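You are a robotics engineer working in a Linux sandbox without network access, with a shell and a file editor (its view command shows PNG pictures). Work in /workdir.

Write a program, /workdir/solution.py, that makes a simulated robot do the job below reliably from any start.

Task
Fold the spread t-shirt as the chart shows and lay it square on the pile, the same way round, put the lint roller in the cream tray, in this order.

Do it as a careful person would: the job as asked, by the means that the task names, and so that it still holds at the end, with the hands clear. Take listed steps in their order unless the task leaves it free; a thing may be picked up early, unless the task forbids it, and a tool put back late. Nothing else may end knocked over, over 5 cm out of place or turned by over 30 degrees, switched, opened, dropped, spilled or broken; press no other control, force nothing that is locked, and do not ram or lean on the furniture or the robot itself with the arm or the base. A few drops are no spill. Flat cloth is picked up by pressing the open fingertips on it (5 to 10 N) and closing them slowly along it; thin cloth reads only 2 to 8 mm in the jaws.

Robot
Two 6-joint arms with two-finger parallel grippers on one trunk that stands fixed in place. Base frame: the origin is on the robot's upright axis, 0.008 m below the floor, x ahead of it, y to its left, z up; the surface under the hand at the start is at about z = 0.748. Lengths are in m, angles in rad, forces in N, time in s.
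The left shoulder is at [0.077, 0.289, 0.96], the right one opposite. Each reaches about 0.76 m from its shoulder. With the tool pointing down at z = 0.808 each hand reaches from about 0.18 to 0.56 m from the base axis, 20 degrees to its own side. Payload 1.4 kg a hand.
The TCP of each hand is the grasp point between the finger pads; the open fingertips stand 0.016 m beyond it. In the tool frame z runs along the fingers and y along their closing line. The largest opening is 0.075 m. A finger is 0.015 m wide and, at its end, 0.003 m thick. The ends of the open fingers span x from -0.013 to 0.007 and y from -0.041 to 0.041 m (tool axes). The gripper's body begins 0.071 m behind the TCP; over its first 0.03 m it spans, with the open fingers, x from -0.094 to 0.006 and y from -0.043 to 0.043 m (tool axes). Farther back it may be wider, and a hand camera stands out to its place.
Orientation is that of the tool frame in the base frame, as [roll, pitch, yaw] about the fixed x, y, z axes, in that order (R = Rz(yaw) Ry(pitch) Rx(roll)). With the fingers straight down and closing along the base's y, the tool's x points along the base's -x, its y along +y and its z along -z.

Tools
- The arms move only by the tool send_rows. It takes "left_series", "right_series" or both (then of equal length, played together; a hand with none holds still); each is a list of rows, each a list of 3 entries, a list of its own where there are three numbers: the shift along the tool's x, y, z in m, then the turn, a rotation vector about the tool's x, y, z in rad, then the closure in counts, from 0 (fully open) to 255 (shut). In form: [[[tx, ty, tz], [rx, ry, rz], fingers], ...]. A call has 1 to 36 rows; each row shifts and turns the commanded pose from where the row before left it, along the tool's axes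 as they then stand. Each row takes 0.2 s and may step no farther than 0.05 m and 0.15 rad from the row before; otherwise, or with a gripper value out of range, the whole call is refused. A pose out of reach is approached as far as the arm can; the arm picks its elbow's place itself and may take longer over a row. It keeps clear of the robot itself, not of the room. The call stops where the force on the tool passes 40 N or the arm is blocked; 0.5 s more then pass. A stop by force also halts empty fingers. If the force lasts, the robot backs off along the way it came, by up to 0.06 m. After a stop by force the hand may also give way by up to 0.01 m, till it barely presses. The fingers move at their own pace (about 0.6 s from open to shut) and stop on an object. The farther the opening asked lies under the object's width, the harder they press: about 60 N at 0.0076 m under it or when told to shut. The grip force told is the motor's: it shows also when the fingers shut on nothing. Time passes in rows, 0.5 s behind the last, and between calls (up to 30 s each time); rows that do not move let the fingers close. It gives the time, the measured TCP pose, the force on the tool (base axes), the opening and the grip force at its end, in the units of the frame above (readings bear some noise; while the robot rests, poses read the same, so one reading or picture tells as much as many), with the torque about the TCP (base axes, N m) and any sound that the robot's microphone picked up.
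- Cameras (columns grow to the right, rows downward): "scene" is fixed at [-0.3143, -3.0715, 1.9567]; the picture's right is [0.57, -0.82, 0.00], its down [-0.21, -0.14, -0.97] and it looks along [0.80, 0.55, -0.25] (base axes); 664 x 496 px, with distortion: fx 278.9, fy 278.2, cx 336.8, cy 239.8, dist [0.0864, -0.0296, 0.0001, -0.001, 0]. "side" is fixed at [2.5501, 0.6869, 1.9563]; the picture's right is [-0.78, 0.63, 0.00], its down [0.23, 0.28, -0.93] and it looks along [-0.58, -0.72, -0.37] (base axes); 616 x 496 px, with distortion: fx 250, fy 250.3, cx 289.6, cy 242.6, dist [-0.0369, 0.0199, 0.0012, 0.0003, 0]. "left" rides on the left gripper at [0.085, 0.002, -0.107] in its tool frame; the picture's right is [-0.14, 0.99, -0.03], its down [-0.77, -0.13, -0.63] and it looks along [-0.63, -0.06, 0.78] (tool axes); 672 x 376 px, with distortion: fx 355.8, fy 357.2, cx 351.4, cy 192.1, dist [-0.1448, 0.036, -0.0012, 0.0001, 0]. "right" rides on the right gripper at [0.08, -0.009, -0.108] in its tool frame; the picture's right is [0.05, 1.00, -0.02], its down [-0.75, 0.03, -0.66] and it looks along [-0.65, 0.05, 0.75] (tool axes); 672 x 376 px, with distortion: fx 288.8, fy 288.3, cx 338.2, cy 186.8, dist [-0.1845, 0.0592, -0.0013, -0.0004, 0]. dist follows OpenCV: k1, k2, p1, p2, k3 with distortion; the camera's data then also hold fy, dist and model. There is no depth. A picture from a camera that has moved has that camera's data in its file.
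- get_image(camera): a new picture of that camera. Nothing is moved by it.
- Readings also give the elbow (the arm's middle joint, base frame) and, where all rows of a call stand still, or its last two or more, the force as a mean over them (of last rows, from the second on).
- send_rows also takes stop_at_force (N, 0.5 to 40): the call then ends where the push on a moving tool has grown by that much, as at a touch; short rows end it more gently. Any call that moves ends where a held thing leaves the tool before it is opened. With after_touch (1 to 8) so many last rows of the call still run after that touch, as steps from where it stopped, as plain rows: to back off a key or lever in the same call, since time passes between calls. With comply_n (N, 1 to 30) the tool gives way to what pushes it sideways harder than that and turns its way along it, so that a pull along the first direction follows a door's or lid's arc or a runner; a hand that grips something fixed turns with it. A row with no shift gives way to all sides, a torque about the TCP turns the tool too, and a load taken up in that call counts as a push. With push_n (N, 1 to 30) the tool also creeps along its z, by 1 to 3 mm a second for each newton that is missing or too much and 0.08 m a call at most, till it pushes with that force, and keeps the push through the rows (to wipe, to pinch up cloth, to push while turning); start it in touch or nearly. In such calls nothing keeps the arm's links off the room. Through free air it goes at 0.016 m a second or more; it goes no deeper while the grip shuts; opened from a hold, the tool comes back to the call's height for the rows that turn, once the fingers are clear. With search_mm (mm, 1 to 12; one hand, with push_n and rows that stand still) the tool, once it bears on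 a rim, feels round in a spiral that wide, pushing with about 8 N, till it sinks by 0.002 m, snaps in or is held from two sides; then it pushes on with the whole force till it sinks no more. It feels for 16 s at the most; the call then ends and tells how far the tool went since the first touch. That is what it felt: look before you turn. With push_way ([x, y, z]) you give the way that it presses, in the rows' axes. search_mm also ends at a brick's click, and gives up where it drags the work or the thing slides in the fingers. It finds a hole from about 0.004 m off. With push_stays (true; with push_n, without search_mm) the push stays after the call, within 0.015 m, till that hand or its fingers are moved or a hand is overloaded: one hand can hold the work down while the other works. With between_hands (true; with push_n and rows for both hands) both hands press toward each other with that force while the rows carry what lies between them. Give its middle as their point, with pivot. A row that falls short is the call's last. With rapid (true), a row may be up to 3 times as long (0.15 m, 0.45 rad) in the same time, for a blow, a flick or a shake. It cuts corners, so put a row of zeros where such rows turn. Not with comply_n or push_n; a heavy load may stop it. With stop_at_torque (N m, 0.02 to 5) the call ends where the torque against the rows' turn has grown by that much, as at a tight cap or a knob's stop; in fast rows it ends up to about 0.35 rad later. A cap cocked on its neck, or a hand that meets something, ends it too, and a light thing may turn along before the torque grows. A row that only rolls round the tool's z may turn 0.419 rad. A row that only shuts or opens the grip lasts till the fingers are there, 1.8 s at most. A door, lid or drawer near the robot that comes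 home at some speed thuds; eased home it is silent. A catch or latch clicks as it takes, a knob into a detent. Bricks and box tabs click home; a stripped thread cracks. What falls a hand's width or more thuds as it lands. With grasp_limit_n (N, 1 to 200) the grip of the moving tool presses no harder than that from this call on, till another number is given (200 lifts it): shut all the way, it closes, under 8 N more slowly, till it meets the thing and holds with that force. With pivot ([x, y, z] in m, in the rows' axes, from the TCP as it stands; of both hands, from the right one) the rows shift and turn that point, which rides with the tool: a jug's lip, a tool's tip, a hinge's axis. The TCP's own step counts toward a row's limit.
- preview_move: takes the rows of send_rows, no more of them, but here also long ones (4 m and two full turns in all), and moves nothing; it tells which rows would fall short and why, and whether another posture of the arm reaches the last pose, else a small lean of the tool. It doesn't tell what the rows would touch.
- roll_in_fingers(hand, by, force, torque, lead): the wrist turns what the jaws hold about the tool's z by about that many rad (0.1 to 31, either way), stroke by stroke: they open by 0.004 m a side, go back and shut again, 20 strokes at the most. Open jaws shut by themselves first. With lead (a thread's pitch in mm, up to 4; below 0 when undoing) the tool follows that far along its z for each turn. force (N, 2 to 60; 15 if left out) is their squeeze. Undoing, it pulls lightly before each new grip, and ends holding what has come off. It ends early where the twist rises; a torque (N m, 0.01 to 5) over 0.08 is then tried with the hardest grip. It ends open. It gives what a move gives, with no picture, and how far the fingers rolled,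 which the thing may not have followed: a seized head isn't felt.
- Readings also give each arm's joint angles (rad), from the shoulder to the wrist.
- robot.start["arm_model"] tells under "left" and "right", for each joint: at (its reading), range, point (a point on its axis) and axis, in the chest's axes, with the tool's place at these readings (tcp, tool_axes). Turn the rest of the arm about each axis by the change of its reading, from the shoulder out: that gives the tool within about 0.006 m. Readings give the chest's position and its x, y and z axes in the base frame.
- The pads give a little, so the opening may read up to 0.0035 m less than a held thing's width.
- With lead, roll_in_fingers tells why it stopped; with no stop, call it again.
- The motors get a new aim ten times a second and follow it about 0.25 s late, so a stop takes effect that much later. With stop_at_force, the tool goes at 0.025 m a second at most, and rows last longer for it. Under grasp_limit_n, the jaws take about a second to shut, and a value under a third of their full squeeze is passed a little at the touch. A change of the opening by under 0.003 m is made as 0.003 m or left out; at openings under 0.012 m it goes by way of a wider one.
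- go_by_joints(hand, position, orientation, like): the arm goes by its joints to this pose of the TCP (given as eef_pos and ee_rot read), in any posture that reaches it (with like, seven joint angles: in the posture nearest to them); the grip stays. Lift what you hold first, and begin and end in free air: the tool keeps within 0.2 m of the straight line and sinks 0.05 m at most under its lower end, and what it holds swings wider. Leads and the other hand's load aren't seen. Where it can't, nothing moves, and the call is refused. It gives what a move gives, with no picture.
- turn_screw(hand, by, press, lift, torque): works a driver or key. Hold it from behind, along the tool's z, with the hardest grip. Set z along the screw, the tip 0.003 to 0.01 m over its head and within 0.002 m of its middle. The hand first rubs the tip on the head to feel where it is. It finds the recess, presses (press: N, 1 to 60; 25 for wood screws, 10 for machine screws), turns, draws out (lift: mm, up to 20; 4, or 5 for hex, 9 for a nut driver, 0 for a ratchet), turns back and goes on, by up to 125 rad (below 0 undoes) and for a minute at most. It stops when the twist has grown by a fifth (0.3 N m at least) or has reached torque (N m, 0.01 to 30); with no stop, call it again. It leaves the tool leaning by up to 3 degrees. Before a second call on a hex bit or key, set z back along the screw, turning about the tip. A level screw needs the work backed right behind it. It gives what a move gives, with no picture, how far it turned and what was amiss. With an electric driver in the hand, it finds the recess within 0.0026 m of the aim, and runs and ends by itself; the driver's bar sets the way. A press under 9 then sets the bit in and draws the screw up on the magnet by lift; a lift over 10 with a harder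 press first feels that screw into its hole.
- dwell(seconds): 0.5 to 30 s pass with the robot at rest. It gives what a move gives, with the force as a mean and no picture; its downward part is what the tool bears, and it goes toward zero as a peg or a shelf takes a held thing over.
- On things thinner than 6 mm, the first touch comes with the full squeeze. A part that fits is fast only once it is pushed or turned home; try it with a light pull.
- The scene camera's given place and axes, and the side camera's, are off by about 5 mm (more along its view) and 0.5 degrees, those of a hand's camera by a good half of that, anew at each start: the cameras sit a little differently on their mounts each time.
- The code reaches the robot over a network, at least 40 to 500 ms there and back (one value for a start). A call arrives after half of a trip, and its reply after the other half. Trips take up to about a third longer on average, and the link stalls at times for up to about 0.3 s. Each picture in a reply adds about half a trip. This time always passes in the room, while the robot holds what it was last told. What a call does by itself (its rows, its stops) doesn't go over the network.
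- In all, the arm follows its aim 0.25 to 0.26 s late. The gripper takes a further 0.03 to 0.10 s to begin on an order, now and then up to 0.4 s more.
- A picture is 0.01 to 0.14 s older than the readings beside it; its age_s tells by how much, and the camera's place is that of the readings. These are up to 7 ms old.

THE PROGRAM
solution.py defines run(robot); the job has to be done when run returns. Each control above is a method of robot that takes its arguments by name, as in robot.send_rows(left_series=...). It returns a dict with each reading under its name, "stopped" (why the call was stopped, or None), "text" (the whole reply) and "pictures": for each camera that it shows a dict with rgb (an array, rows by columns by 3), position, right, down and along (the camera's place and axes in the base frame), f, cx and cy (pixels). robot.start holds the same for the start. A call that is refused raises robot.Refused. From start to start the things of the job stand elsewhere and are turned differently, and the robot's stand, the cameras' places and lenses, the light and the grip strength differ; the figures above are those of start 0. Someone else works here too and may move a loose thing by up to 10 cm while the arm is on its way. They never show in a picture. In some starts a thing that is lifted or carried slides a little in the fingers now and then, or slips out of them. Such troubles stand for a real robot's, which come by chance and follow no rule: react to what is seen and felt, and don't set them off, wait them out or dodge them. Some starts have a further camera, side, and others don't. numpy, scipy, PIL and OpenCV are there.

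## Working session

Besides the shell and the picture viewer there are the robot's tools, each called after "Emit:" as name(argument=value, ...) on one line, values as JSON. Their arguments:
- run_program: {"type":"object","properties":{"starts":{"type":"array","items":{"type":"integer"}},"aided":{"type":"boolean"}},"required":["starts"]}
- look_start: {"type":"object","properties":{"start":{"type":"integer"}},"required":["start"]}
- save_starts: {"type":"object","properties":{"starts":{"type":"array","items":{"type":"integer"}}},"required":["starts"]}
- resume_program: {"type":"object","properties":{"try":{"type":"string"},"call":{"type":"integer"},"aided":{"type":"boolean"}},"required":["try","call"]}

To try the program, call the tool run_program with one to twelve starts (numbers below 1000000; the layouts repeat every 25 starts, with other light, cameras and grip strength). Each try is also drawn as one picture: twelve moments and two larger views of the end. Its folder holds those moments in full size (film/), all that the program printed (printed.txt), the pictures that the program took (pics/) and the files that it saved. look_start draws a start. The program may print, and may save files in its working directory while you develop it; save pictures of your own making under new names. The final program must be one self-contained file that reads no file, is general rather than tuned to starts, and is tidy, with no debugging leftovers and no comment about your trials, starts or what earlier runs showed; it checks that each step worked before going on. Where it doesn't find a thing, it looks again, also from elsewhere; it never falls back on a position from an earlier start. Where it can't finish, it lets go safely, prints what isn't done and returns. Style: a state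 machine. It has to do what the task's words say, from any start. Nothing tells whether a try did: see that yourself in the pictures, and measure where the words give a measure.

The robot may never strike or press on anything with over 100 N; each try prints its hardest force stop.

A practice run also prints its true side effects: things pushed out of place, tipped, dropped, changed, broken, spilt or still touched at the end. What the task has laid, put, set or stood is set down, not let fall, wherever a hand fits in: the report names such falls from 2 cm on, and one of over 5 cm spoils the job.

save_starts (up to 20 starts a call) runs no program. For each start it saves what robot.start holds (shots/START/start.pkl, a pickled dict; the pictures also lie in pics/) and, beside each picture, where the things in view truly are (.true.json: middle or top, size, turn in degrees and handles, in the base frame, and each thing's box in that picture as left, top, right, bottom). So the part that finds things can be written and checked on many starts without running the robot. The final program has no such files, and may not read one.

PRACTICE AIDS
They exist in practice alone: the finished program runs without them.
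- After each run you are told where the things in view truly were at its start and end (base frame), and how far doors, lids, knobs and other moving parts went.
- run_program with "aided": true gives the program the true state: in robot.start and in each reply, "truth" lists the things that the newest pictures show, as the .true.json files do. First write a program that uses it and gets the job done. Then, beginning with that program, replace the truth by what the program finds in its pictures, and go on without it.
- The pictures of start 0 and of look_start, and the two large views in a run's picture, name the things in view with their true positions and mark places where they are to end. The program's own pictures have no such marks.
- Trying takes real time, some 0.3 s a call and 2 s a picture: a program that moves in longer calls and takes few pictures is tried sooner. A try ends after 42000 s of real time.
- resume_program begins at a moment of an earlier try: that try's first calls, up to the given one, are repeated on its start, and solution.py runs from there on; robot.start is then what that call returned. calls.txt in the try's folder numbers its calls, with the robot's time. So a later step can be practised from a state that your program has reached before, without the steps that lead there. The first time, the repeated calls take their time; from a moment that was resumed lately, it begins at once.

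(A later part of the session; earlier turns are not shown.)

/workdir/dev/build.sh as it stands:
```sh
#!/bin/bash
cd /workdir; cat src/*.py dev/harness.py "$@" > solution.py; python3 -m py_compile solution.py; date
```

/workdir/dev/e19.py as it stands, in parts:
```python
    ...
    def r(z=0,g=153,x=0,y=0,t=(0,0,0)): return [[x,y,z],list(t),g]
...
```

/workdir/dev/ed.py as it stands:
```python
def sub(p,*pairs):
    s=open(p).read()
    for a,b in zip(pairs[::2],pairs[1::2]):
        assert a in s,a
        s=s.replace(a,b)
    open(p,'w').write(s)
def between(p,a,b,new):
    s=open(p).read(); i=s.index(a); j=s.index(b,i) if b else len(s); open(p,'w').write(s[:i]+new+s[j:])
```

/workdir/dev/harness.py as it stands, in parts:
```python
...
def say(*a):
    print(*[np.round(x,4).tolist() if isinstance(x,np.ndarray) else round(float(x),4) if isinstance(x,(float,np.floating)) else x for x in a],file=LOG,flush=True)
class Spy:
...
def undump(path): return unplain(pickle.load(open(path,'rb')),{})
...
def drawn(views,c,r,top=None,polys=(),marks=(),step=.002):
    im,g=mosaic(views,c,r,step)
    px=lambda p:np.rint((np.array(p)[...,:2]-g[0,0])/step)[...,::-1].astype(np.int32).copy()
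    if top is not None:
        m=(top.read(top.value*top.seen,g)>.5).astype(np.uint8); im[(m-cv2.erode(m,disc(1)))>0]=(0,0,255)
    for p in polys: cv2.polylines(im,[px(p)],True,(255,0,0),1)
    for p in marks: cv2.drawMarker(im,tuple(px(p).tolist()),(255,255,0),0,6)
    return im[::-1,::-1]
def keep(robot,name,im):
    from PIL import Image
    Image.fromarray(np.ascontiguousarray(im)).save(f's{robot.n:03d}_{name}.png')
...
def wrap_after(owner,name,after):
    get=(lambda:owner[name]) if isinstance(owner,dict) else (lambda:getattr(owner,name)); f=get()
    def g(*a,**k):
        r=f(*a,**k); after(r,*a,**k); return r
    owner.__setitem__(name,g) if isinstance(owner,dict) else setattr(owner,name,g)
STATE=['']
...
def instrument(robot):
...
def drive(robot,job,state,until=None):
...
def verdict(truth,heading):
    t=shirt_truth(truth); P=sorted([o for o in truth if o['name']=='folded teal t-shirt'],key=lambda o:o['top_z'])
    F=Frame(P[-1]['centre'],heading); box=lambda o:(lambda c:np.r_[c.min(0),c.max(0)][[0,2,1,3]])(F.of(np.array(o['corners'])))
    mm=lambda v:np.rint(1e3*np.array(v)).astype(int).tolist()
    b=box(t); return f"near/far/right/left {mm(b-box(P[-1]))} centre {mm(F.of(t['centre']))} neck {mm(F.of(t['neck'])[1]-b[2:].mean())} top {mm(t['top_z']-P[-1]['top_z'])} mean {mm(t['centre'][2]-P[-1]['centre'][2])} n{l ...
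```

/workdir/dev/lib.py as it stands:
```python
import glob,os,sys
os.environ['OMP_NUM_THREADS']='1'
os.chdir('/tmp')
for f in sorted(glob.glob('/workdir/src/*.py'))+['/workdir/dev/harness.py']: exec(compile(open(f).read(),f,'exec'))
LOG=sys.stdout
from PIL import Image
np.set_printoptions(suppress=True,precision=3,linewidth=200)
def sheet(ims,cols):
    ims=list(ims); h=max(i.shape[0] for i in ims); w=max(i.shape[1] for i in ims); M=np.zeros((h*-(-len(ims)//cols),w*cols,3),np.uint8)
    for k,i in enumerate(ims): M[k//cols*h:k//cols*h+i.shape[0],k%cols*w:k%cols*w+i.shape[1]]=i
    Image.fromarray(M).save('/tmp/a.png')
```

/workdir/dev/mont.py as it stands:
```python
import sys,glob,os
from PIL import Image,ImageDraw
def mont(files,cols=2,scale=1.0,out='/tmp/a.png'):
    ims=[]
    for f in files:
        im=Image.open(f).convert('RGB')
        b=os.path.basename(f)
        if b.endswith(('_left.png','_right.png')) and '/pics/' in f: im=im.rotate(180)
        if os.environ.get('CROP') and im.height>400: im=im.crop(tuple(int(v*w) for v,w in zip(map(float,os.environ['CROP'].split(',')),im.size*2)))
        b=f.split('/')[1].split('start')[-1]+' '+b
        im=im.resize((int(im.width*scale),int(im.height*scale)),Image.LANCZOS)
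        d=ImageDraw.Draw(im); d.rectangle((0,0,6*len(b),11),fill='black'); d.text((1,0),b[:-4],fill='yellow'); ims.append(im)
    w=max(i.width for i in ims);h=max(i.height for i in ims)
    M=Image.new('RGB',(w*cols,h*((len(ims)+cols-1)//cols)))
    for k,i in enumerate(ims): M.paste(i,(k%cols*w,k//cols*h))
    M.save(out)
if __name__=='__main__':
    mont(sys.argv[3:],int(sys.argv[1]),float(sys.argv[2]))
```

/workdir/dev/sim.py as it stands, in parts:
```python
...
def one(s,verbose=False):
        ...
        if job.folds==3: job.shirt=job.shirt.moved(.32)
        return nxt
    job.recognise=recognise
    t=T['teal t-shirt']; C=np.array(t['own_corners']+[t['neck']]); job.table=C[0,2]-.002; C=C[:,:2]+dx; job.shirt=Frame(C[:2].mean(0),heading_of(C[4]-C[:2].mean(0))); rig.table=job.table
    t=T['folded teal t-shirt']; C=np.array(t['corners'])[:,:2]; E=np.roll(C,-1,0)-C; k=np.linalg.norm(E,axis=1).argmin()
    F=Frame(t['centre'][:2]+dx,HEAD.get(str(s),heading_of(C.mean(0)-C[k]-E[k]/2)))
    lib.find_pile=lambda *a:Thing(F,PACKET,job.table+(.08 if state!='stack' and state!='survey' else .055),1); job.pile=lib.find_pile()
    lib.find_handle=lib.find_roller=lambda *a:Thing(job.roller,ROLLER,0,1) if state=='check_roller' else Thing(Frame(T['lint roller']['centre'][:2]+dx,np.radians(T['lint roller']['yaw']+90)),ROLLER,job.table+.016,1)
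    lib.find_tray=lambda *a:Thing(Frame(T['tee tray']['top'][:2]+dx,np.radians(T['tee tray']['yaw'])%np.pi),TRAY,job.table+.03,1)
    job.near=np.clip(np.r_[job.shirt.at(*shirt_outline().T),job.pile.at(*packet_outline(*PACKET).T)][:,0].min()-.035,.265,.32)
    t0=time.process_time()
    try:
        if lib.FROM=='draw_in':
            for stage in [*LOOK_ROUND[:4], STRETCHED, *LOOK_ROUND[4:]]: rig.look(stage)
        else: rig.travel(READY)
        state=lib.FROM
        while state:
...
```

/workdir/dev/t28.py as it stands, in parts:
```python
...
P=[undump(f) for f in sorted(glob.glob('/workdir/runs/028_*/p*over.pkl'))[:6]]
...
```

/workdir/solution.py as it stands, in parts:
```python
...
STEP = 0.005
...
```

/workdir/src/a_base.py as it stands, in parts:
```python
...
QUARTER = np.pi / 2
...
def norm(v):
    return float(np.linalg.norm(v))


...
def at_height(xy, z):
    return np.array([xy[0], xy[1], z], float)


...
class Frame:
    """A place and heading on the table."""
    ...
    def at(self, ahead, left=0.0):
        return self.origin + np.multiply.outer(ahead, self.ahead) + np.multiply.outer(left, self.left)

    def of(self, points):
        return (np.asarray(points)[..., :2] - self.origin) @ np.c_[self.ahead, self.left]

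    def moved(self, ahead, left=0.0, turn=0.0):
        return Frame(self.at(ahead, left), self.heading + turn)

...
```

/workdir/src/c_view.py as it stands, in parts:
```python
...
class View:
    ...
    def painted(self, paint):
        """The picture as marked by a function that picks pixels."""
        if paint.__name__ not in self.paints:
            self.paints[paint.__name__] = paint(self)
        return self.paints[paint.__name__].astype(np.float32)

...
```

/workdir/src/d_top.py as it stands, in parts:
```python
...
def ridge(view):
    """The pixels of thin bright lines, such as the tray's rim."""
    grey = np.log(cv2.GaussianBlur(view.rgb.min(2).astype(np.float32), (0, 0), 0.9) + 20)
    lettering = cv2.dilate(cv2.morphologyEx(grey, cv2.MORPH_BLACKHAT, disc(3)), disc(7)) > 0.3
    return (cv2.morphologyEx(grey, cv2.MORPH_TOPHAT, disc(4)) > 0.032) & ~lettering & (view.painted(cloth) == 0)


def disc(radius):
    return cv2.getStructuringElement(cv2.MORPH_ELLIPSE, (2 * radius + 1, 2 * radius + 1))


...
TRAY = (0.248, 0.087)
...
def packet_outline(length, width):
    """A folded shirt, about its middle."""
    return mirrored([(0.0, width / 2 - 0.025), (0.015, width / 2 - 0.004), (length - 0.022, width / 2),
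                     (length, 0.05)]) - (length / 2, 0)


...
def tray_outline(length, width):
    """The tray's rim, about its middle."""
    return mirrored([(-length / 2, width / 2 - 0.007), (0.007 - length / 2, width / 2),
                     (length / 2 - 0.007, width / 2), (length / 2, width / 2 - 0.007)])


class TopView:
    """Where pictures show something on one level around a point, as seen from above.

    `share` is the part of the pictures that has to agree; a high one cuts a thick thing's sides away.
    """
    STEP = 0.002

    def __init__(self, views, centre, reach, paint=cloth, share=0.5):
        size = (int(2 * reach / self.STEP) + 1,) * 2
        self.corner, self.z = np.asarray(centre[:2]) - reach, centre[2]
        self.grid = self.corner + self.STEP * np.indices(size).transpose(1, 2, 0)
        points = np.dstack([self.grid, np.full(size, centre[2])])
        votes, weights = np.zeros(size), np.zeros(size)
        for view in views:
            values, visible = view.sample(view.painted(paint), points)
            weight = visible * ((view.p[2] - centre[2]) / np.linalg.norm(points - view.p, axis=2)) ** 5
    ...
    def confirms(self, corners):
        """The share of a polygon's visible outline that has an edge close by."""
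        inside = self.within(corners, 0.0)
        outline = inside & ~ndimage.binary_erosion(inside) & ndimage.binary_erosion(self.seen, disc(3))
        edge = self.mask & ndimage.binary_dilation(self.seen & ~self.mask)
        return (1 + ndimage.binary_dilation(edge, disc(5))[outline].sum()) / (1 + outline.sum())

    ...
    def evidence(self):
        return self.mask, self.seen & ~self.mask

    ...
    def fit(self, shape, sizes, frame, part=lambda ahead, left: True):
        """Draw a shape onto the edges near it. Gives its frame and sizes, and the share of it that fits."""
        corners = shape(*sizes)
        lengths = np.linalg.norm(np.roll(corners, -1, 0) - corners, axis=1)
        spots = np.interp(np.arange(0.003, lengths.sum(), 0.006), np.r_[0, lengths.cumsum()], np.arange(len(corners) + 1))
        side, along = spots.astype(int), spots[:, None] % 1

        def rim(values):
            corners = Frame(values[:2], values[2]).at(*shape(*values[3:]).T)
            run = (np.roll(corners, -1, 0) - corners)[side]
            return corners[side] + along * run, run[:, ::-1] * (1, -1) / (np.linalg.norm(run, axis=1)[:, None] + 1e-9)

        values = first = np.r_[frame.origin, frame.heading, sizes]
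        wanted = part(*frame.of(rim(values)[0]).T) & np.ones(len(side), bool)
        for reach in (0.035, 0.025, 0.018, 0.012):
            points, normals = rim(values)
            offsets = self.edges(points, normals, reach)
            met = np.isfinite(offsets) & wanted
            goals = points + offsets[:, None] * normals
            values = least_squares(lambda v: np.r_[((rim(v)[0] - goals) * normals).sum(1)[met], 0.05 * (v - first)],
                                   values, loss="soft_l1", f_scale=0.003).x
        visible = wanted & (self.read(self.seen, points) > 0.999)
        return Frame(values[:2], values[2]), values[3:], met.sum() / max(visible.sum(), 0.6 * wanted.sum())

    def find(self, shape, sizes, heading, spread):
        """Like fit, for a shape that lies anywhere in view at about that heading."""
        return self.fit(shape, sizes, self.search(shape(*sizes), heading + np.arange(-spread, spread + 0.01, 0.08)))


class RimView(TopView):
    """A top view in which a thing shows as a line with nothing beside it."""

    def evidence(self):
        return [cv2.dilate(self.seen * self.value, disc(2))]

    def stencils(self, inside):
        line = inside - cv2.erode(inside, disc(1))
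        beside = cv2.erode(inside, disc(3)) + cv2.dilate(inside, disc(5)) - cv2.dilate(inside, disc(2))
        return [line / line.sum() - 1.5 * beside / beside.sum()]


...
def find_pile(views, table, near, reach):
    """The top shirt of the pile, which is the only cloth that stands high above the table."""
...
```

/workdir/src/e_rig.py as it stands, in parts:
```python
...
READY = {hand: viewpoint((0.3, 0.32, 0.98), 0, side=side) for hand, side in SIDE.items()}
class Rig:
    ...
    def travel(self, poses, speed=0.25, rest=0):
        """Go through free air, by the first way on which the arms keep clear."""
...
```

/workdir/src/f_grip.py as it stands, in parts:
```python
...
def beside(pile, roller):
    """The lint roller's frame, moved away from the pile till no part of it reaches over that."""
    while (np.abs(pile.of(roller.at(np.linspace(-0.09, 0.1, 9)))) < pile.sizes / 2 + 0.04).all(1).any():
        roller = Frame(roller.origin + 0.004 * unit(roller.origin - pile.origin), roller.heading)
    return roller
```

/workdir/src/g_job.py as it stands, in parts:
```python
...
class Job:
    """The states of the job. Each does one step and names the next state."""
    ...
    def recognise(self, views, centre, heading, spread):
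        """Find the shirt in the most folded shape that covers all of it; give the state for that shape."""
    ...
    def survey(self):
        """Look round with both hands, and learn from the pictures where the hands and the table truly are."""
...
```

```bash
cd /workdir/dev && cat > t29.py <<'E'
from lib import *
def one(r):
    out=[r[-2:]]
    S=undump(r+'/survey.pkl'); job=Job.__new__(Job); job.table=S['table']; job.folds=0
    job.pile=P=find_pile(S['views'],job.table,(.4,-.3),.32); out+=[P.origin.round(3),round(np.degrees(P.heading))]
    job.recognise(S['views'],(.52,.22),0,np.pi); out+=[job.shirt.origin.round(3),round(np.degrees(job.shirt.heading))]
    for k,f in enumerate(sorted(glob.glob(r+'/v*_inspect.pkl'))):
        job.folds=k+1; job.recognise(undump(f)['views'],(.37,.23),QUARTER,.24); out+=[job.folds,job.shirt.origin.round(3)]
    for fn in (find_tray,find_roller):
        try: T=fn(S['views'],job.table,(.46,-.34),.36); out+=[T.origin.round(3),round(np.degrees(T.heading)),round(T.share,2)]
        except NotFound as e: out+=['NF']
    for f in glob.glob(r+'/p*over.pkl'):
        d=undump(f); t=d['tray']; rim=RimView(d['views'],at_height(t.origin,t.z),.16,ridge)
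        out+=[np.round([rim.confirms(t.moved(*m).at(*tray_outline(*t.sizes).T)) for m in [(0,0),(0,.02),(0,-.02),(0,.04),(0,-.04),(.06,0),(-.06,0)]],2)]
    return ' '.join(map(str,out))
from multiprocessing import Pool
print(*Pool(2).map(one,sorted(glob.glob('/workdir/runs/028_*'))),sep='\n')
E
time python3 t29.py
```

```text
50 [ 0.382 -0.239] -27 [0.347 0.266] -2 1 [ 0.267 -0.023] 2 [ 0.315 -0.03 ] 3 [0.339 0.282] [ 0.579 -0.282] 89 0.83 [ 0.403 -0.412] -27 1.0 [1.   0.74 0.52 0.52 0.6  1.   1.  ]
51 [ 0.45  -0.231] -5 [0.321 0.183] -1 1 [0.369 0.011] 2 [0.379 0.009] 3 [0.382 0.319] [ 0.635 -0.343] 86 0.8 [ 0.449 -0.433] 25 1.0 [1.   0.66 0.16 0.31 0.25 1.   1.  ]
52 [ 0.399 -0.233] 7 [0.361 0.234] -5 1 [0.345 0.034] 2 [0.356 0.03 ] 3 [0.357 0.349] [ 0.61  -0.313] 104 0.73 [ 0.409 -0.468] 36 1.0
54 [ 0.374 -0.228] -3 [0.268 0.152] -4 1 [0.35  0.009] 2 [0.365 0.004] 3 [0.365 0.325] [ 0.542 -0.38 ] 87 0.89 [ 0.327 -0.495] -52 0.95 [1.   0.32 0.32 0.5  0.28 1.   1.  ]
55 [ 0.346 -0.245] 10 [0.248 0.146] -1 1 [0.354 0.006] 2 [0.371 0.008] 3 [0.367 0.317] [ 0.553 -0.331] 103 0.77 [ 0.335 -0.447] 11 1.0
57 [ 0.306 -0.294] 4 [0.287 0.195] -12 1 [0.343 0.016] 2 [0.356 0.008] 3 [0.367 0.327] [ 0.488 -0.366] 72 0.99 [ 0.29  -0.452] -1 0.98
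58 [ 0.335 -0.316] -1 [0.253 0.123] 6 1 [0.348 0.014] 2 [0.369 0.014] 3 [0.36  0.329] NF [ 0.344 -0.529] -1 1.0 [1.   0.56 0.37 0.25 0.23 1.   0.99]
64 [ 0.32  -0.336] -10 [0.296 0.092] 5 1 [0.351 0.01 ] 2 [0.367 0.004] 3 [0.366 0.325] [ 0.525 -0.429] 78 0.9 [ 0.308 -0.517] -20 0.9
66 [ 0.433 -0.199] 12 [0.337 0.183] 8 1 [0.352 0.008] 2 [0.371 0.004] 3 [0.377 0.316] [ 0.622 -0.272] 98 0.71 [ 0.461 -0.404] 5 1.0 [1.   0.69 0.07 0.31 0.3  1.   1.  ]
70 [ 0.391 -0.184] 68 [0.304 0.169] 14 1 [0.349 0.016] 2 [0.368 0.01 ] 3 [0.357 0.324] [ 0.611 -0.267] 108 0.7 [ 0.425 -0.419] -6 1.0 [1.   0.03 0.23 0.26 0.28 1.   0.97]
71 [ 0.425 -0.161] 5 [0.33  0.218] 16 1 [0.345 0.016] 2 [0.36 0.01] 3 [0.365 0.332] [ 0.438 -0.468] 8 0.99 [ 0.379 -0.341] -22 1.0
73 [ 0.321 -0.225] -10 [0.263 0.226] 0 1 [0.339 0.01 ] 2 [0.359 0.002] 3 [0.364 0.323] [ 0.496 -0.318] 74 1.0 [ 0.291 -0.473] 32 1.0 [0.99 0.6  0.6  0.79 0.46 0.97 0.93]
real	0m10.467s
user	0m18.631s
sys	0m1.557s
```

```bash
cd /workdir/dev && ls ../runs/*/survey.pkl | wc -l; cat > t30.py <<'E'
from lib import *
ims=[]
for s in (58,71,52,66):
    S=undump(f'/workdir/runs/028_start{s}/survey.pkl')
    top=RimView(S['views'],at_height((.46,-.34),S['table']+.031),.36,ridge,.3); F,sz,q=top.find(tray_outline,TRAY,QUARTER,QUARTER); print(s,F.origin,sz,q)
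    ims+=[drawn(S['views'],at_height((.46,-.34),top.z),.36,None,[F.at(*tray_outline(*sz).T)]),np.dstack([(255*top.votes*top.seen).astype(np.uint8)[::-1,::-1]]*3)]
sheet(ims,4)
E
python3 t30.py
```

```text
82
58 [ 0.512 -0.357] [0.254 0.114] 0.7614678899082569
71 [ 0.438 -0.468] [0.245 0.076] 0.9908256880733946
52 [ 0.61  -0.313] [0.252 0.088] 0.7339449541284404
66 [ 0.622 -0.272] [0.244 0.091] 0.7064220183486238
```

View /tmp/a.png

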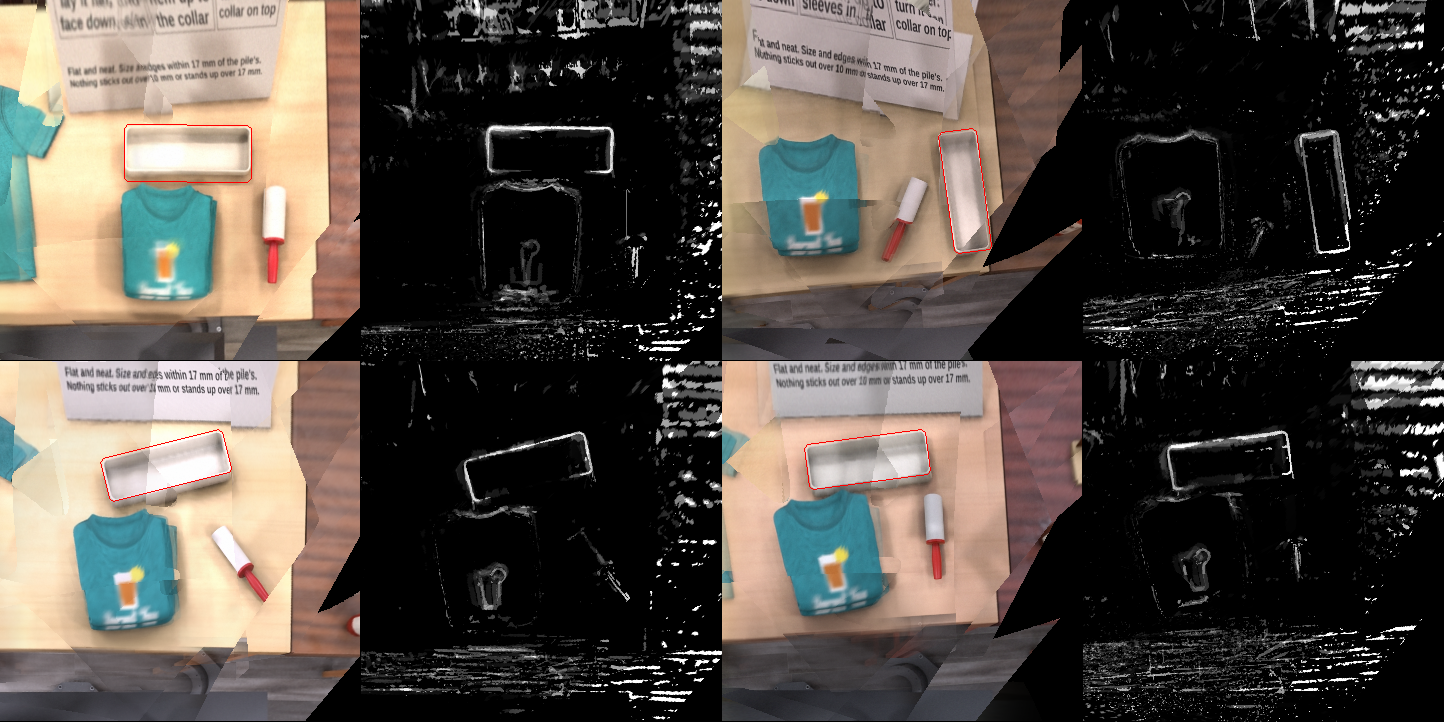

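```bash
cd /workdir/dev && python3 - <<'E'
from ed import *
S='/workdir/src/'
sub(S+'d_top.py',"""    return (cv2.morphologyEx(grey, cv2.MORPH_TOPHAT, disc(4)) > 0.032) & ~lettering & (view.painted(cloth) == 0)
""","""    by_cloth = cv2.dilate(view.painted(cloth), disc(5)) > 0
    return (cv2.morphologyEx(grey, cv2.MORPH_TOPHAT, disc(4)) > 0.032) & ~lettering & ~by_cloth
""","    STEP = 0.002\n","    STEP = 0.002\n    REACHES = (0.035, 0.025, 0.018, 0.012)    # how far each round of a fit looks for edges\n",
"for reach in (0.035, 0.025, 0.018, 0.012):","for reach in self.REACHES:",
'''a line with nothing beside it."""
''','''a line with nothing beside it."""
    REACHES = (0.015, 0.012, 0.01)
''')
E
cat > t31.py <<'E'
from lib import *
def one(f):
    try: S=undump(f); V=S['views']; T=[o for o in S['truth']+(S.get('truth2') or []) if o['name']=='tee tray'][0]; T=T['top']; V[0].clear
    except Exception as e: return None
    top=RimView(V,at_height((.46,-.34),S['table']+.031),.36,ridge,.3); F,sz,q=top.find(tray_outline,TRAY,QUARTER,QUARTER)
    out=[]
    for pen,wide in ((1.5,5),(2.5,5),(2.5,7),(4,5)):
        pic=top.evidence()[0][::3,::3].astype(np.float32); g=top.grid[::3,::3]; best=-9
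        for h in np.arange(0,np.pi,.08):
            half=32; inside=np.zeros((65,65),np.uint8); cv2.fillPoly(inside,[(np.rint(Frame((0,0),h).at(*tray_outline(*TRAY).T)/.006).astype(np.int32)+half)[:,::-1].copy()],1)
            line = inside - cv2.erode(inside, disc(1)); beside = cv2.erode(inside, disc(3)) + cv2.dilate(inside, disc(wide)) - cv2.dilate(inside, disc(2))
            best=np.maximum(best,cv2.filter2D(pic,-1,line/line.sum()-pen*beside/beside.sum(),borderType=cv2.BORDER_CONSTANT))
        near=np.linalg.norm(g-T[:2],axis=2)<.05; out+=[best[near].max(),best[~near].max()]
    return f[14:-11],np.array(out),q,F.origin-T[:2],sz
from multiprocessing import Pool
R=[r for r in Pool(2).map(one,sorted(glob.glob('/workdir/runs/*/survey.pkl'))) if r]
M=np.array([r[1] for r in R]); print(len(R)); print(np.sort(M[:,::2]-M[:,1::2],0)[:6].T, np.median(M,0))
print(np.sort([r[2] for r in R])[:8]); E=np.array([np.r_[r[3],r[4]] for r in R]); print(E.min(0),E.max(0),E.mean(0))
print([(r[0],r[1][:2].round(2)) for r in sorted(R,key=lambda r:r[1][0]-r[1][1])[:5]])
E
time python3 t31.py
```

```text
multiprocessing.pool.RemoteTraceback: 
"""
Traceback (most recent call last):
  File "/workdir/dev/t31.py", line 5, in one
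    top=RimView(V,at_height((.46,-.34),S['table']+.031),.36,ridge,.3); F,sz,q=top.find(tray_outline,TRAY,QUARTER,QUARTER)
                                       ~^^^^^^^^^
KeyError: 'table'
"""

The above exception was the direct cause of the following exception:

Traceback (most recent call last):
  File "/workdir/dev/t31.py", line 16, in <module>
    R=[r for r in Pool(2).map(one,sorted(glob.glob('/workdir/runs/*/survey.pkl'))) if r]
                  ~~~~~~~~~~~^^^^^^^^^^^^^^^^^^^^^^^^^^^^^^^^^^^^^^^^^^^^^^^^^^^^^
KeyError: 'table'

real	0m22.602s
user	0m34.753s
sys	0m6.406s
```

```bash
cd /workdir/dev && sed -i "s/V\[0\].clear$/V[0].clear; S['table']/" t31.py && time python3 t31.py 2>&1 | tail -12
```

```text
80
[[ 0.092  0.092  0.108  0.143  0.15   0.154]
 [ 0.091  0.129  0.138  0.147  0.15   0.161]
 [ 0.067  0.158  0.166  0.174  0.176  0.177]
 [-0.131  0.061  0.074  0.076  0.077  0.088]] [0.634 0.339 0.541 0.238 0.565 0.235 0.415 0.133]
[0.651 0.67  0.679 0.688 0.697 0.697 0.716 0.716]
[-0.019 -0.011  0.237  0.075] [-0.001  0.005  0.273  0.094] [-0.008 -0.001  0.248  0.086]
[('025_start20', array([0.42, 0.33], dtype=float32)), ('026_start20', array([0.45, 0.35], dtype=float32)), ('024_start20', array([0.44, 0.33], dtype=float32)), ('027_start43', array([0.49, 0.34], dtype=float32)), ('027_start29', array([0.45, 0.3 ], dtype=float32))]
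real	0m25.400s
user	0m39.784s
sys	0m7.082s
```

```bash
cd /workdir && python3 - <<'E'
import sys; sys.path.insert(0,'dev')
from ed import *
sub('src/d_top.py',"cv2.dilate(inside, disc(5)) - cv2.dilate(inside, disc(2))","cv2.dilate(inside, disc(7)) - cv2.dilate(inside, disc(2))","1.5 * beside","2.2 * beside")
E
cat > dev/e20.py <<'E'
def main(robot):
    robot=Spy(robot); instrument(robot); job=Job(robot); rig=job.rig
    if 'setup' in globals(): setup()
    last=[]
    wrap_after(Job,'look_at',lambda r,*a,**k:last.__setitem__(slice(None),r))
    def located(now,self,finder,*a):
        if STATE[0]=='check_stack':
            b=job.pile; keep(robot,'final',drawn(last,at_height(b.origin,b.z+.012),.17,None,[b.at(*packet_outline(*b.sizes).T)],step=.001))
            say(verdict(robot.truth,b.heading),'| seen',np.rint(1e3*np.r_[b.of(now.origin),now.sizes-b.sizes,now.z-b.z]).astype(int).tolist(),round(np.degrees(now.heading-b.heading)))
    wrap_after(Job,'locate',located)
    drive(robot,job,'survey')
    rig.travel(READY); say('open',job.open_tasks)
E
cat > dev/sum.sh <<'E'
#!/bin/bash
cd /workdir; for r in $(ls -dv runs/${1}_*); do echo "${r#*start}: G$(grep -c '^ G' $r/log.txt) $(grep -E 'near/|RETRY|EXC|!!|^open|confirms|surplus' $r/log.txt | sed 's/near.far.right.left//' | cut -c1-150 | tr '\n' ';' | sed 's/, /,/g' | cut -c1-${W:-600})"; done; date
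E
chmod +x dev/sum.sh; dev/build.sh dev/e20.py
```

```text
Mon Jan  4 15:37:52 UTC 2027
```

Emit:
run_program(starts=[75,78,80,81,82,83,84,85,86,89,95,97], aided=true)

```text
start 75: the program ran to its end; ended at 390 s after 260 calls; force stops 0; side effects: none; picture: runs/033_start75/film.png
truly, at the start (base frame, m): teal t-shirt middle [0.589, 0.255, 0.75], its own corners (two of the hem, then the upper outer ends) [[0.364, 0.431, 0.749], [0.35, 0.098, 0.75], [0.693, -0.002, 0.75], [0.713, 0.503, 0.75]], the middle of its top edge [0.791, 0.247, 0.749], 100% lying open; lint roller middle [0.413, -0.414, 0.768], turned -117.0 degrees; tee tray top [0.588, -0.281, 0.752], turned -91.0 degrees; folded teal t-shirt middle [0.389, -0.241, 0.797]; folded teal t-shirt middle [0.384, -0.238, 0.777]; folded teal t-shirt middle [0.388, -0.246, 0.757]; cream tray middle [0.588, -0.281, 0.763], turned -91.0 degrees
truly, at the end (base frame, m): teal t-shirt middle [0.373, -0.236, 0.813], its own corners (two of the hem, then the upper outer ends) [[0.457, -0.25, 0.811], [0.431, -0.334, 0.806], [0.43, -0.226, 0.828], [0.379, -0.281, 0.812]], the middle of its top edge [0.473, -0.297, 0.809], 28% lying open; lint roller middle [0.588, -0.291, 0.772], turned -1.0 degrees; tee tray top [0.588, -0.281, 0.752], turned -91.0 degrees; folded teal t-shirt middle [0.388, -0.24, 0.793]; folded teal t-shirt middle [0.384, -0.237, 0.775]; folded teal t-shirt middle [0.388, -0.246, 0.757]; cream tray middle [0.588, -0.281, 0.763], turned -91.0 degrees

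start 78: the program ran to its end; ended at 350 s after 260 calls; force stops 0; side effects: none; picture: runs/033_start78/film.png
truly, at the start (base frame, m): teal t-shirt middle [0.598, 0.209, 0.738], its own corners (two of the hem, then the upper outer ends) [[0.381, 0.395, 0.738], [0.353, 0.063, 0.738], [0.691, -0.052, 0.738], [0.733, 0.451, 0.739]], the middle of its top edge [0.8, 0.192, 0.737], 100% lying open; lint roller middle [0.441, -0.471, 0.756], turned -118.0 degrees; tee tray top [0.592, -0.354, 0.74], turned -105.0 degrees; folded teal t-shirt middle [0.395, -0.242, 0.785]; folded teal t-shirt middle [0.389, -0.241, 0.765]; folded teal t-shirt middle [0.396, -0.247, 0.746]
truly, at the end (base frame, m): teal t-shirt middle [0.376, -0.247, 0.802], its own corners (two of the hem, then the upper outer ends) [[0.471, -0.208, 0.801], [0.468, -0.312, 0.798], [0.421, -0.201, 0.816], [0.42, -0.275, 0.799]], the middle of its top edge [0.49, -0.229, 0.797], 29% lying open; lint roller middle [0.585, -0.362, 0.76], turned -14.0 degrees; tee tray top [0.592, -0.354, 0.74], turned -105.0 degrees; folded teal t-shirt middle [0.394, -0.242, 0.782]; folded teal t-shirt middle [0.389, -0.241, 0.764]; folded teal t-shirt middle [0.396, -0.247, 0.745]; cream tray middle [0.592, -0.354, 0.752], turned -105.0 degrees

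start 80: the program ran to its end; ended at 386 s after 257 calls; force stops 0; side effects: none; picture: runs/033_start80/film.png
truly, at the start (base frame, m): teal t-shirt middle [0.49, 0.142, 0.749], its own corners (two of the hem, then the upper outer ends) [[0.261, 0.313, 0.748], [0.255, -0.02, 0.749], [0.6, -0.112, 0.749], [0.609, 0.392, 0.749]], the middle of its top edge [0.693, 0.138, 0.748], 100% lying open; lint roller middle [0.351, -0.446, 0.766], turned -79.0 degrees; tee tray top [0.565, -0.332, 0.751], turned -77.0 degrees; folded teal t-shirt middle [0.357, -0.245, 0.796]; folded teal t-shirt middle [0.351, -0.245, 0.776]; folded teal t-shirt middle [0.359, -0.249, 0.756]; cream tray middle [0.565, -0.332, 0.762], turned -77.0 degrees; folding chart middle [0.769, -0.246, 0.879], turned -88.0 degrees
truly, at the end (base frame, m): teal t-shirt middle [0.342, -0.247, 0.808], its own corners (two of the hem, then the upper outer ends) [[0.367, -0.174, 0.815], [0.421, -0.303, 0.807], [0.387, -0.201, 0.822], [0.389, -0.259, 0.805]], the middle of its top edge [0.455, -0.227, 0.808], 28% lying open; lint roller middle [0.57, -0.329, 0.771], turned 11.0 degrees; tee tray top [0.565, -0.332, 0.751], turned -77.0 degrees; folded teal t-shirt middle [0.354, -0.246, 0.79]; folded teal t-shirt middle [0.35, -0.245, 0.772]; folded teal t-shirt middle [0.358, -0.249, 0.755]; cream tray middle [0.565, -0.332, 0.762], turned -77.0 degrees

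start 81: the program ran to its end; ended at 358 s after 260 calls; force stops 0; side effects: none; picture: runs/033_start81/film.png
truly, at the start (base frame, m): teal t-shirt middle [0.461, 0.185, 0.75], its own corners (two of the hem, then the upper outer ends) [[0.189, 0.273, 0.749], [0.291, -0.044, 0.75], [0.647, -0.02, 0.751], [0.493, 0.461, 0.751]], the middle of its top edge [0.654, 0.247, 0.749], 100% lying open; lint roller middle [0.361, -0.44, 0.767], turned -58.0 degrees; tee tray top [0.562, -0.299, 0.752], turned -87.0 degrees; folded teal t-shirt middle [0.363, -0.248, 0.797]; folded teal t-shirt middle [0.357, -0.249, 0.777]; folded teal t-shirt middle [0.365, -0.252, 0.757]; cream tray middle [0.562, -0.299, 0.764], turned -87.0 degrees; folding chart middle [0.727, -0.33, 0.88], turned -86.0 degrees
truly, at the end (base frame, m): teal t-shirt middle [0.338, -0.257, 0.812], its own corners (two of the hem, then the upper outer ends) [[0.394, -0.171, 0.808], [0.426, -0.264, 0.807], [0.368, -0.19, 0.819], [0.396, -0.243, 0.806]], the middle of its top edge [0.453, -0.22, 0.809], 29% lying open; lint roller middle [0.556, -0.306, 0.771], turned 2.0 degrees; tee tray top [0.562, -0.299, 0.752], turned -87.0 degrees; folded teal t-shirt middle [0.362, -0.248, 0.793]; folded teal t-shirt middle [0.356, -0.249, 0.775]; folded teal t-shirt middle [0.365, -0.252, 0.757]; cream tray middle [0.562, -0.299, 0.764], turned -87.0 degrees; folding chart middle [0.727, -0.33, 0.88], turned -86.0 degrees

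start 82: the program ran to its end; ended at 380 s after 269 calls; force stops 0; side effects: none; picture: runs/033_start82/film.png
truly, at the start (base frame, m): teal t-shirt middle [0.518, 0.146, 0.751], its own corners (two of the hem, then the upper outer ends) [[0.326, 0.356, 0.751], [0.258, 0.03, 0.751], [0.579, -0.125, 0.752], [0.682, 0.369, 0.752]], the middle of its top edge [0.717, 0.104, 0.751], 100% lying open; lint roller middle [0.306, -0.452, 0.769], turned -91.0 degrees; tee tray top [0.497, -0.365, 0.753], turned -107.0 degrees; folded teal t-shirt middle [0.315, -0.295, 0.799]; folded teal t-shirt middle [0.309, -0.294, 0.778]; folded teal t-shirt middle [0.316, -0.299, 0.759]; cream tray middle [0.497, -0.365, 0.764], turned -107.0 degrees; folding chart middle [0.721, -0.283, 0.882], turned -94.0 degrees
truly, at the end (base frame, m): teal t-shirt middle [0.281, -0.296, 0.817], its own corners (two of the hem, then the upper outer ends) [[0.352, -0.254, 0.814], [0.359, -0.338, 0.816], [0.335, -0.243, 0.828], [0.311, -0.337, 0.81]], the middle of its top edge [0.402, -0.281, 0.811], 28% lying open; lint roller middle [0.497, -0.371, 0.773], turned -19.0 degrees; tee tray top [0.497, -0.365, 0.753], turned -107.0 degrees; folded teal t-shirt middle [0.313, -0.294, 0.796]; folded teal t-shirt middle [0.308, -0.294, 0.777]; folded teal t-shirt middle [0.315, -0.299, 0.758]; cream tray middle [0.497, -0.365, 0.764], turned -107.0 degrees; folding chart middle [0.721, -0.283, 0.882], turned -94.0 degrees

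start 83: the program ran to its end; ended at 435 s after 386 calls; force stops 0; side effects: none; picture: runs/033_start83/film.png
truly, at the start (base frame, m): teal t-shirt middle [0.492, 0.148, 0.743], its own corners (two of the hem, then the upper outer ends) [[0.245, 0.291, 0.743], [0.278, -0.04, 0.743], [0.63, -0.092, 0.744], [0.581, 0.411, 0.744]], the middle of its top edge [0.694, 0.168, 0.743], 100% lying open; lint roller middle [0.353, -0.529, 0.762], turned -93.0 degrees; tee tray top [0.529, -0.357, 0.745], turned -91.0 degrees; folded teal t-shirt middle [0.342, -0.313, 0.791]; folded teal t-shirt middle [0.336, -0.312, 0.77]; folded teal t-shirt middle [0.342, -0.318, 0.751]; cream tray middle [0.529, -0.357, 0.757], turned -91.0 degrees
truly, at the end (base frame, m): teal t-shirt middle [0.407, 0.255, 0.748], its own corners (two of the hem, then the upper outer ends) [[0.512, 0.057, 0.743], [0.333, 0.039, 0.745], [0.436, 0.36, 0.766], [0.586, 0.348, 0.744]], the middle of its top edge [0.365, 0.439, 0.743], 72% lying open; lint roller middle [0.353, -0.529, 0.762], turned -93.0 degrees; tee tray top [0.529, -0.357, 0.745], turned -91.0 degrees; folded teal t-shirt middle [0.342, -0.313, 0.791]; folded teal t-shirt middle [0.336, -0.312, 0.77]; folded teal t-shirt middle [0.342, -0.318, 0.751]; cream tray middle [0.529, -0.357, 0.757], turned -91.0 degrees

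start 84: the program ran to its end; ended at 379 s after 257 calls; force stops 0; side effects: none; picture: runs/033_start84/film.png
truly, at the start (base frame, m): teal t-shirt middle [0.447, 0.295, 0.743], its own corners (two of the hem, then the upper outer ends) [[0.17, 0.363, 0.743], [0.294, 0.054, 0.743], [0.647, 0.103, 0.744], [0.459, 0.572, 0.744]], the middle of its top edge [0.635, 0.37, 0.743], 100% lying open; lint roller middle [0.365, -0.348, 0.76], turned -66.0 degrees; tee tray top [0.541, -0.202, 0.745], turned -84.0 degrees; folded teal t-shirt middle [0.335, -0.158, 0.791]; folded teal t-shirt middle [0.33, -0.158, 0.771]; folded teal t-shirt middle [0.336, -0.163, 0.751]; cream tray middle [0.541, -0.202, 0.757], turned -84.0 degrees
truly, at the end (base frame, m): teal t-shirt middle [0.294, -0.15, 0.801], its own corners (two of the hem, then the upper outer ends) [[0.305, -0.141, 0.799], [0.397, -0.199, 0.797], [0.345, -0.093, 0.807], [0.335, -0.195, 0.803]], the middle of its top edge [0.413, -0.135, 0.803], 27% lying open; lint roller middle [0.539, -0.193, 0.764], turned 5.0 degrees; tee tray top [0.541, -0.202, 0.745], turned -84.0 degrees; folded teal t-shirt middle [0.327, -0.158, 0.783]; folded teal t-shirt middle [0.327, -0.158, 0.766]; folded teal t-shirt middle [0.336, -0.163, 0.75]; cream tray middle [0.541, -0.202, 0.757], turned -84.0 degrees; small fig jam jar middle [0.403, -0.653, 0.769], turned -22.0 degrees; small pepper jelly jar middle [0.323, -0.676, 0.769], turned -110.0 degrees

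start 85: the program ran to its end; ended at 407 s after 261 calls; force stops 0; side effects: none; picture: runs/033_start85/film.png
truly, at the start (base frame, m): teal t-shirt middle [0.538, 0.272, 0.745], its own corners (two of the hem, then the upper outer ends) [[0.287, 0.409, 0.744], [0.328, 0.079, 0.745], [0.682, 0.036, 0.745], [0.62, 0.537, 0.745]], the middle of its top edge [0.739, 0.297, 0.744], 100% lying open; lint roller middle [0.358, -0.396, 0.761], turned -115.0 degrees; tee tray top [0.603, -0.259, 0.746], turned -71.0 degrees; folded teal t-shirt middle [0.394, -0.17, 0.792]; folded teal t-shirt middle [0.388, -0.169, 0.772]; folded teal t-shirt middle [0.394, -0.175, 0.752]; cream tray middle [0.603, -0.259, 0.757], turned -71.0 degrees
truly, at the end (base frame, m): teal t-shirt middle [0.375, -0.176, 0.807], its own corners (two of the hem, then the upper outer ends) [[0.478, -0.139, 0.811], [0.465, -0.254, 0.801], [0.428, -0.121, 0.813], [0.399, -0.236, 0.807]], the middle of its top edge [0.492, -0.162, 0.805], 29% lying open; lint roller middle [0.608, -0.264, 0.765], turned 17.0 degrees; tee tray top [0.603, -0.259, 0.746], turned -71.0 degrees; folded teal t-shirt middle [0.393, -0.17, 0.788]; folded teal t-shirt middle [0.388, -0.169, 0.77]; folded teal t-shirt middle [0.394, -0.175, 0.752]; cream tray middle [0.603, -0.259, 0.757], turned -71.0 degrees

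start 86: the program ran to its end; ended at 324 s after 260 calls; force stops 0; side effects: none; picture: runs/033_start86/film.png
truly, at the start (base frame, m): teal t-shirt middle [0.549, 0.207, 0.735], its own corners (two of the hem, then the upper outer ends) [[0.292, 0.331, 0.734], [0.35, 0.003, 0.735], [0.706, -0.022, 0.735], [0.618, 0.475, 0.735]], the middle of its top edge [0.749, 0.242, 0.734], 100% lying open; lint roller middle [0.394, -0.411, 0.753], turned -90.0 degrees; tee tray top [0.614, -0.345, 0.736], turned -101.0 degrees; folded teal t-shirt middle [0.448, -0.208, 0.782]; folded teal t-shirt middle [0.442, -0.206, 0.762]; folded teal t-shirt middle [0.447, -0.213, 0.742]; cream tray middle [0.614, -0.345, 0.747], turned -101.0 degrees
truly, at the end (base frame, m): teal t-shirt middle [0.427, -0.202, 0.797], its own corners (two of the hem, then the upper outer ends) [[0.51, -0.156, 0.792], [0.516, -0.251, 0.798], [0.498, -0.178, 0.801], [0.445, -0.215, 0.792]], the middle of its top edge [0.541, -0.216, 0.794], 29% lying open; lint roller middle [0.609, -0.356, 0.757], turned -12.0 degrees; tee tray top [0.614, -0.345, 0.736], turned -101.0 degrees; folded teal t-shirt middle [0.446, -0.207, 0.778]; folded teal t-shirt middle [0.442, -0.206, 0.76]; folded teal t-shirt middle [0.447, -0.213, 0.742]; cream tray middle [0.614, -0.345, 0.747], turned -101.0 degrees

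start 89: the program ran to its end; ended at 383 s after 258 calls; force stops 0; side effects: none; picture: runs/033_start89/film.png
truly, at the start (base frame, m): teal t-shirt middle [0.532, 0.113, 0.749], its own corners (two of the hem, then the upper outer ends) [[0.286, 0.257, 0.748], [0.317, -0.074, 0.749], [0.67, -0.127, 0.749], [0.623, 0.375, 0.75]], the middle of its top edge [0.734, 0.132, 0.748], 100% lying open; lint roller middle [0.315, -0.514, 0.765], turned -108.0 degrees; tee tray top [0.531, -0.429, 0.751], turned -101.0 degrees; folded teal t-shirt middle [0.327, -0.335, 0.796]; folded teal t-shirt middle [0.321, -0.333, 0.776]; folded teal t-shirt middle [0.326, -0.34, 0.756]; cream tray middle [0.531, -0.429, 0.763], turned -101.0 degrees
truly, at the end (base frame, m): teal t-shirt middle [0.302, -0.334, 0.81], its own corners (two of the hem, then the upper outer ends) [[0.383, -0.324, 0.807], [0.37, -0.382, 0.808], [0.363, -0.283, 0.82], [0.311, -0.404, 0.812]], the middle of its top edge [0.424, -0.345, 0.808], 27% lying open; lint roller middle [0.531, -0.422, 0.77], turned -12.0 degrees; tee tray top [0.531, -0.429, 0.751], turned -101.0 degrees; folded teal t-shirt middle [0.323, -0.333, 0.791]; folded teal t-shirt middle [0.32, -0.333, 0.773]; folded teal t-shirt middle [0.326, -0.34, 0.755]; cream tray middle [0.531, -0.429, 0.763], turned -101.0 degrees; folding chart middle [0.715, -0.384, 0.879], turned -98.0 degrees

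start 95: the program ran to its end; ended at 405 s after 257 calls; force stops 0; side effects: none; picture: runs/033_start95/film.png
truly, at the start (base frame, m): teal t-shirt middle [0.536, 0.228, 0.744], its own corners (two of the hem, then the upper outer ends) [[0.271, 0.333, 0.743], [0.352, 0.01, 0.744], [0.706, 0.01, 0.743], [0.587, 0.5, 0.744]], the middle of its top edge [0.733, 0.276, 0.743], 100% lying open; lint roller middle [0.434, -0.417, 0.76], turned -96.0 degrees; tee tray top [0.619, -0.265, 0.746], turned -71.0 degrees; folded teal t-shirt middle [0.397, -0.181, 0.791]; folded teal t-shirt middle [0.394, -0.186, 0.771]; folded teal t-shirt middle [0.401, -0.182, 0.751]; cream tray middle [0.619, -0.265, 0.757], turned -71.0 degrees
truly, at the end (base frame, m): teal t-shirt middle [0.385, -0.2, 0.807], its own corners (two of the hem, then the upper outer ends) [[0.373, -0.107, 0.803], [0.44, -0.156, 0.808], [0.339, -0.139, 0.812], [0.434, -0.197, 0.808]], the middle of its top edge [0.427, -0.087, 0.803], 28% lying open; lint roller middle [0.608, -0.262, 0.764], turned 18.0 degrees; tee tray top [0.619, -0.265, 0.746], turned -71.0 degrees; folded teal t-shirt middle [0.395, -0.182, 0.787]; folded teal t-shirt middle [0.393, -0.187, 0.768]; folded teal t-shirt middle [0.401, -0.183, 0.751]; cream tray middle [0.619, -0.265, 0.757], turned -71.0 degrees

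start 97: the program ran to its end; ended at 350 s after 257 calls; force stops 0; side effects: none; picture: runs/033_start97/film.png
truly, at the start (base frame, m): teal t-shirt middle [0.541, 0.242, 0.752], its own corners (two of the hem, then the upper outer ends) [[0.268, 0.324, 0.752], [0.376, 0.009, 0.752], [0.731, 0.041, 0.753], [0.567, 0.517, 0.753]], the middle of its top edge [0.733, 0.308, 0.751], 100% lying open; lint roller middle [0.406, -0.419, 0.769], turned -109.0 degrees; tee tray top [0.596, -0.268, 0.754], turned -83.0 degrees; folded teal t-shirt middle [0.402, -0.195, 0.8]; folded teal t-shirt middle [0.396, -0.196, 0.779]; folded teal t-shirt middle [0.403, -0.2, 0.76]; cream tray middle [0.596, -0.268, 0.765], turned -83.0 degrees
truly, at the end (base frame, m): teal t-shirt middle [0.38, -0.201, 0.817], its own corners (two of the hem, then the upper outer ends) [[0.464, -0.133, 0.817], [0.435, -0.233, 0.817], [0.421, -0.134, 0.824], [0.422, -0.248, 0.819]], the middle of its top edge [0.495, -0.166, 0.812], 29% lying open; lint roller middle [0.588, -0.257, 0.773], turned 6.0 degrees; tee tray top [0.596, -0.268, 0.754], turned -83.0 degrees; folded teal t-shirt middle [0.401, -0.195, 0.797]; folded teal t-shirt middle [0.395, -0.196, 0.778]; folded teal t-shirt middle [0.403, -0.2, 0.759]; cream tray middle [0.596, -0.268, 0.765], turned -83.0 degrees
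```

```bash
cd /workdir && dev/sum.sh 033; python3 dev/mont.py 6 0.9 $(ls -v runs/033_*/s*final.png)
```

```text
75: G0  [11,9,-7,4] centre [-15,-3] neck -11 top 25 mean 20 n3 | seen [-6,-5,-1,11,24] -5; confirms 0.98;open [];
78: G0  [5,16,-2,-8] centre [-18,-4] neck 15 top 25 mean 20 n3 | seen [-7,-4,1,17,20] 0; confirms 1.0;open [];
80: G0  [10,1,6,3] centre [-12,1] neck -3 top 26 mean 18 n3 | seen [0,0,5,13,12] 0; confirms 1.0;open [];
81: G0  [-7,2,-4,-11] centre [-26,-1] neck 5 top 24 mean 19 n3 | seen [-12,-1,10,6,24] -1; confirms 1.0;open [];
82: G7    !! call 169 ["right hand out of reach,approached as far as the arm can: row 1 (row 1: the arm would meet the robot's body; short by 0.002 m and 0.; [-10,15,2,-9] centre [-32,0] neck 11 top 29 mean 21 n3 | seen [-8,-1,-13,8,24] -3; confirms 1.0;open [];
83: G0  surplus 41; surplus 22; RETRY NotFound("the shirt doesn't lie in any shape of the chart"); surplus 40; surplus 24; RETRY NotFound("the shirt doesn't lie in any shape of the chart"); surplus 40; surplus 22; RETRY NotFound("the shirt doesn't lie in any shape of the chart"); surplus 39; surplus 23; RETRY NotFound("the shirt doesn't lie in any shape of the chart"); surplus 39; surplus 22; RETRY NotFound("the shirt doesn't lie in any shape of the chart"); surplus 39; surplus 21; RETRY NotFound("the shirt doesn't lie in any shape of the chart"); surplus 39; surplus 23; RETRY NotFound("the shirt doe
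84: G0  [-18,-10,13,7] centre [-32,10] neck 8 top 18 mean 18 n3 | seen [-22,9,7,3,16] 1; confirms 1.0;open ['fold the t-shirt and lay it square on the pile'];
85: G0  [-1,4,8,2] centre [-18,-7] neck 10 top 22 mean 19 n3 | seen [-6,-7,6,14,24] -1; confirms 0.99;open [];
86: G0  [-5,-2,0,-8] centre [-20,2] neck 10 top 24 mean 19 n3 | seen [-8,1,3,14,20] 3; confirms 1.0;open [];
89: G1  [-3,13,1,-12] centre [-20,-5] neck 12 top 27 mean 19 n3 | seen [-8,-4,11,4,20] -1; confirms 1.0;open [];
95: G1  [0,4,7,-9] centre [-20,3] neck 8 top 25 mean 20 n3 | seen [-6,2,11,3,20] 3; confirms 0.86;open [];
97: G0  [-1,-2,6,-3] centre [-22,-1] neck 10 top 27 mean 20 n3 | seen [-10,-1,7,8,24] 0; confirms 1.0;open [];
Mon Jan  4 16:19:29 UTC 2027
```

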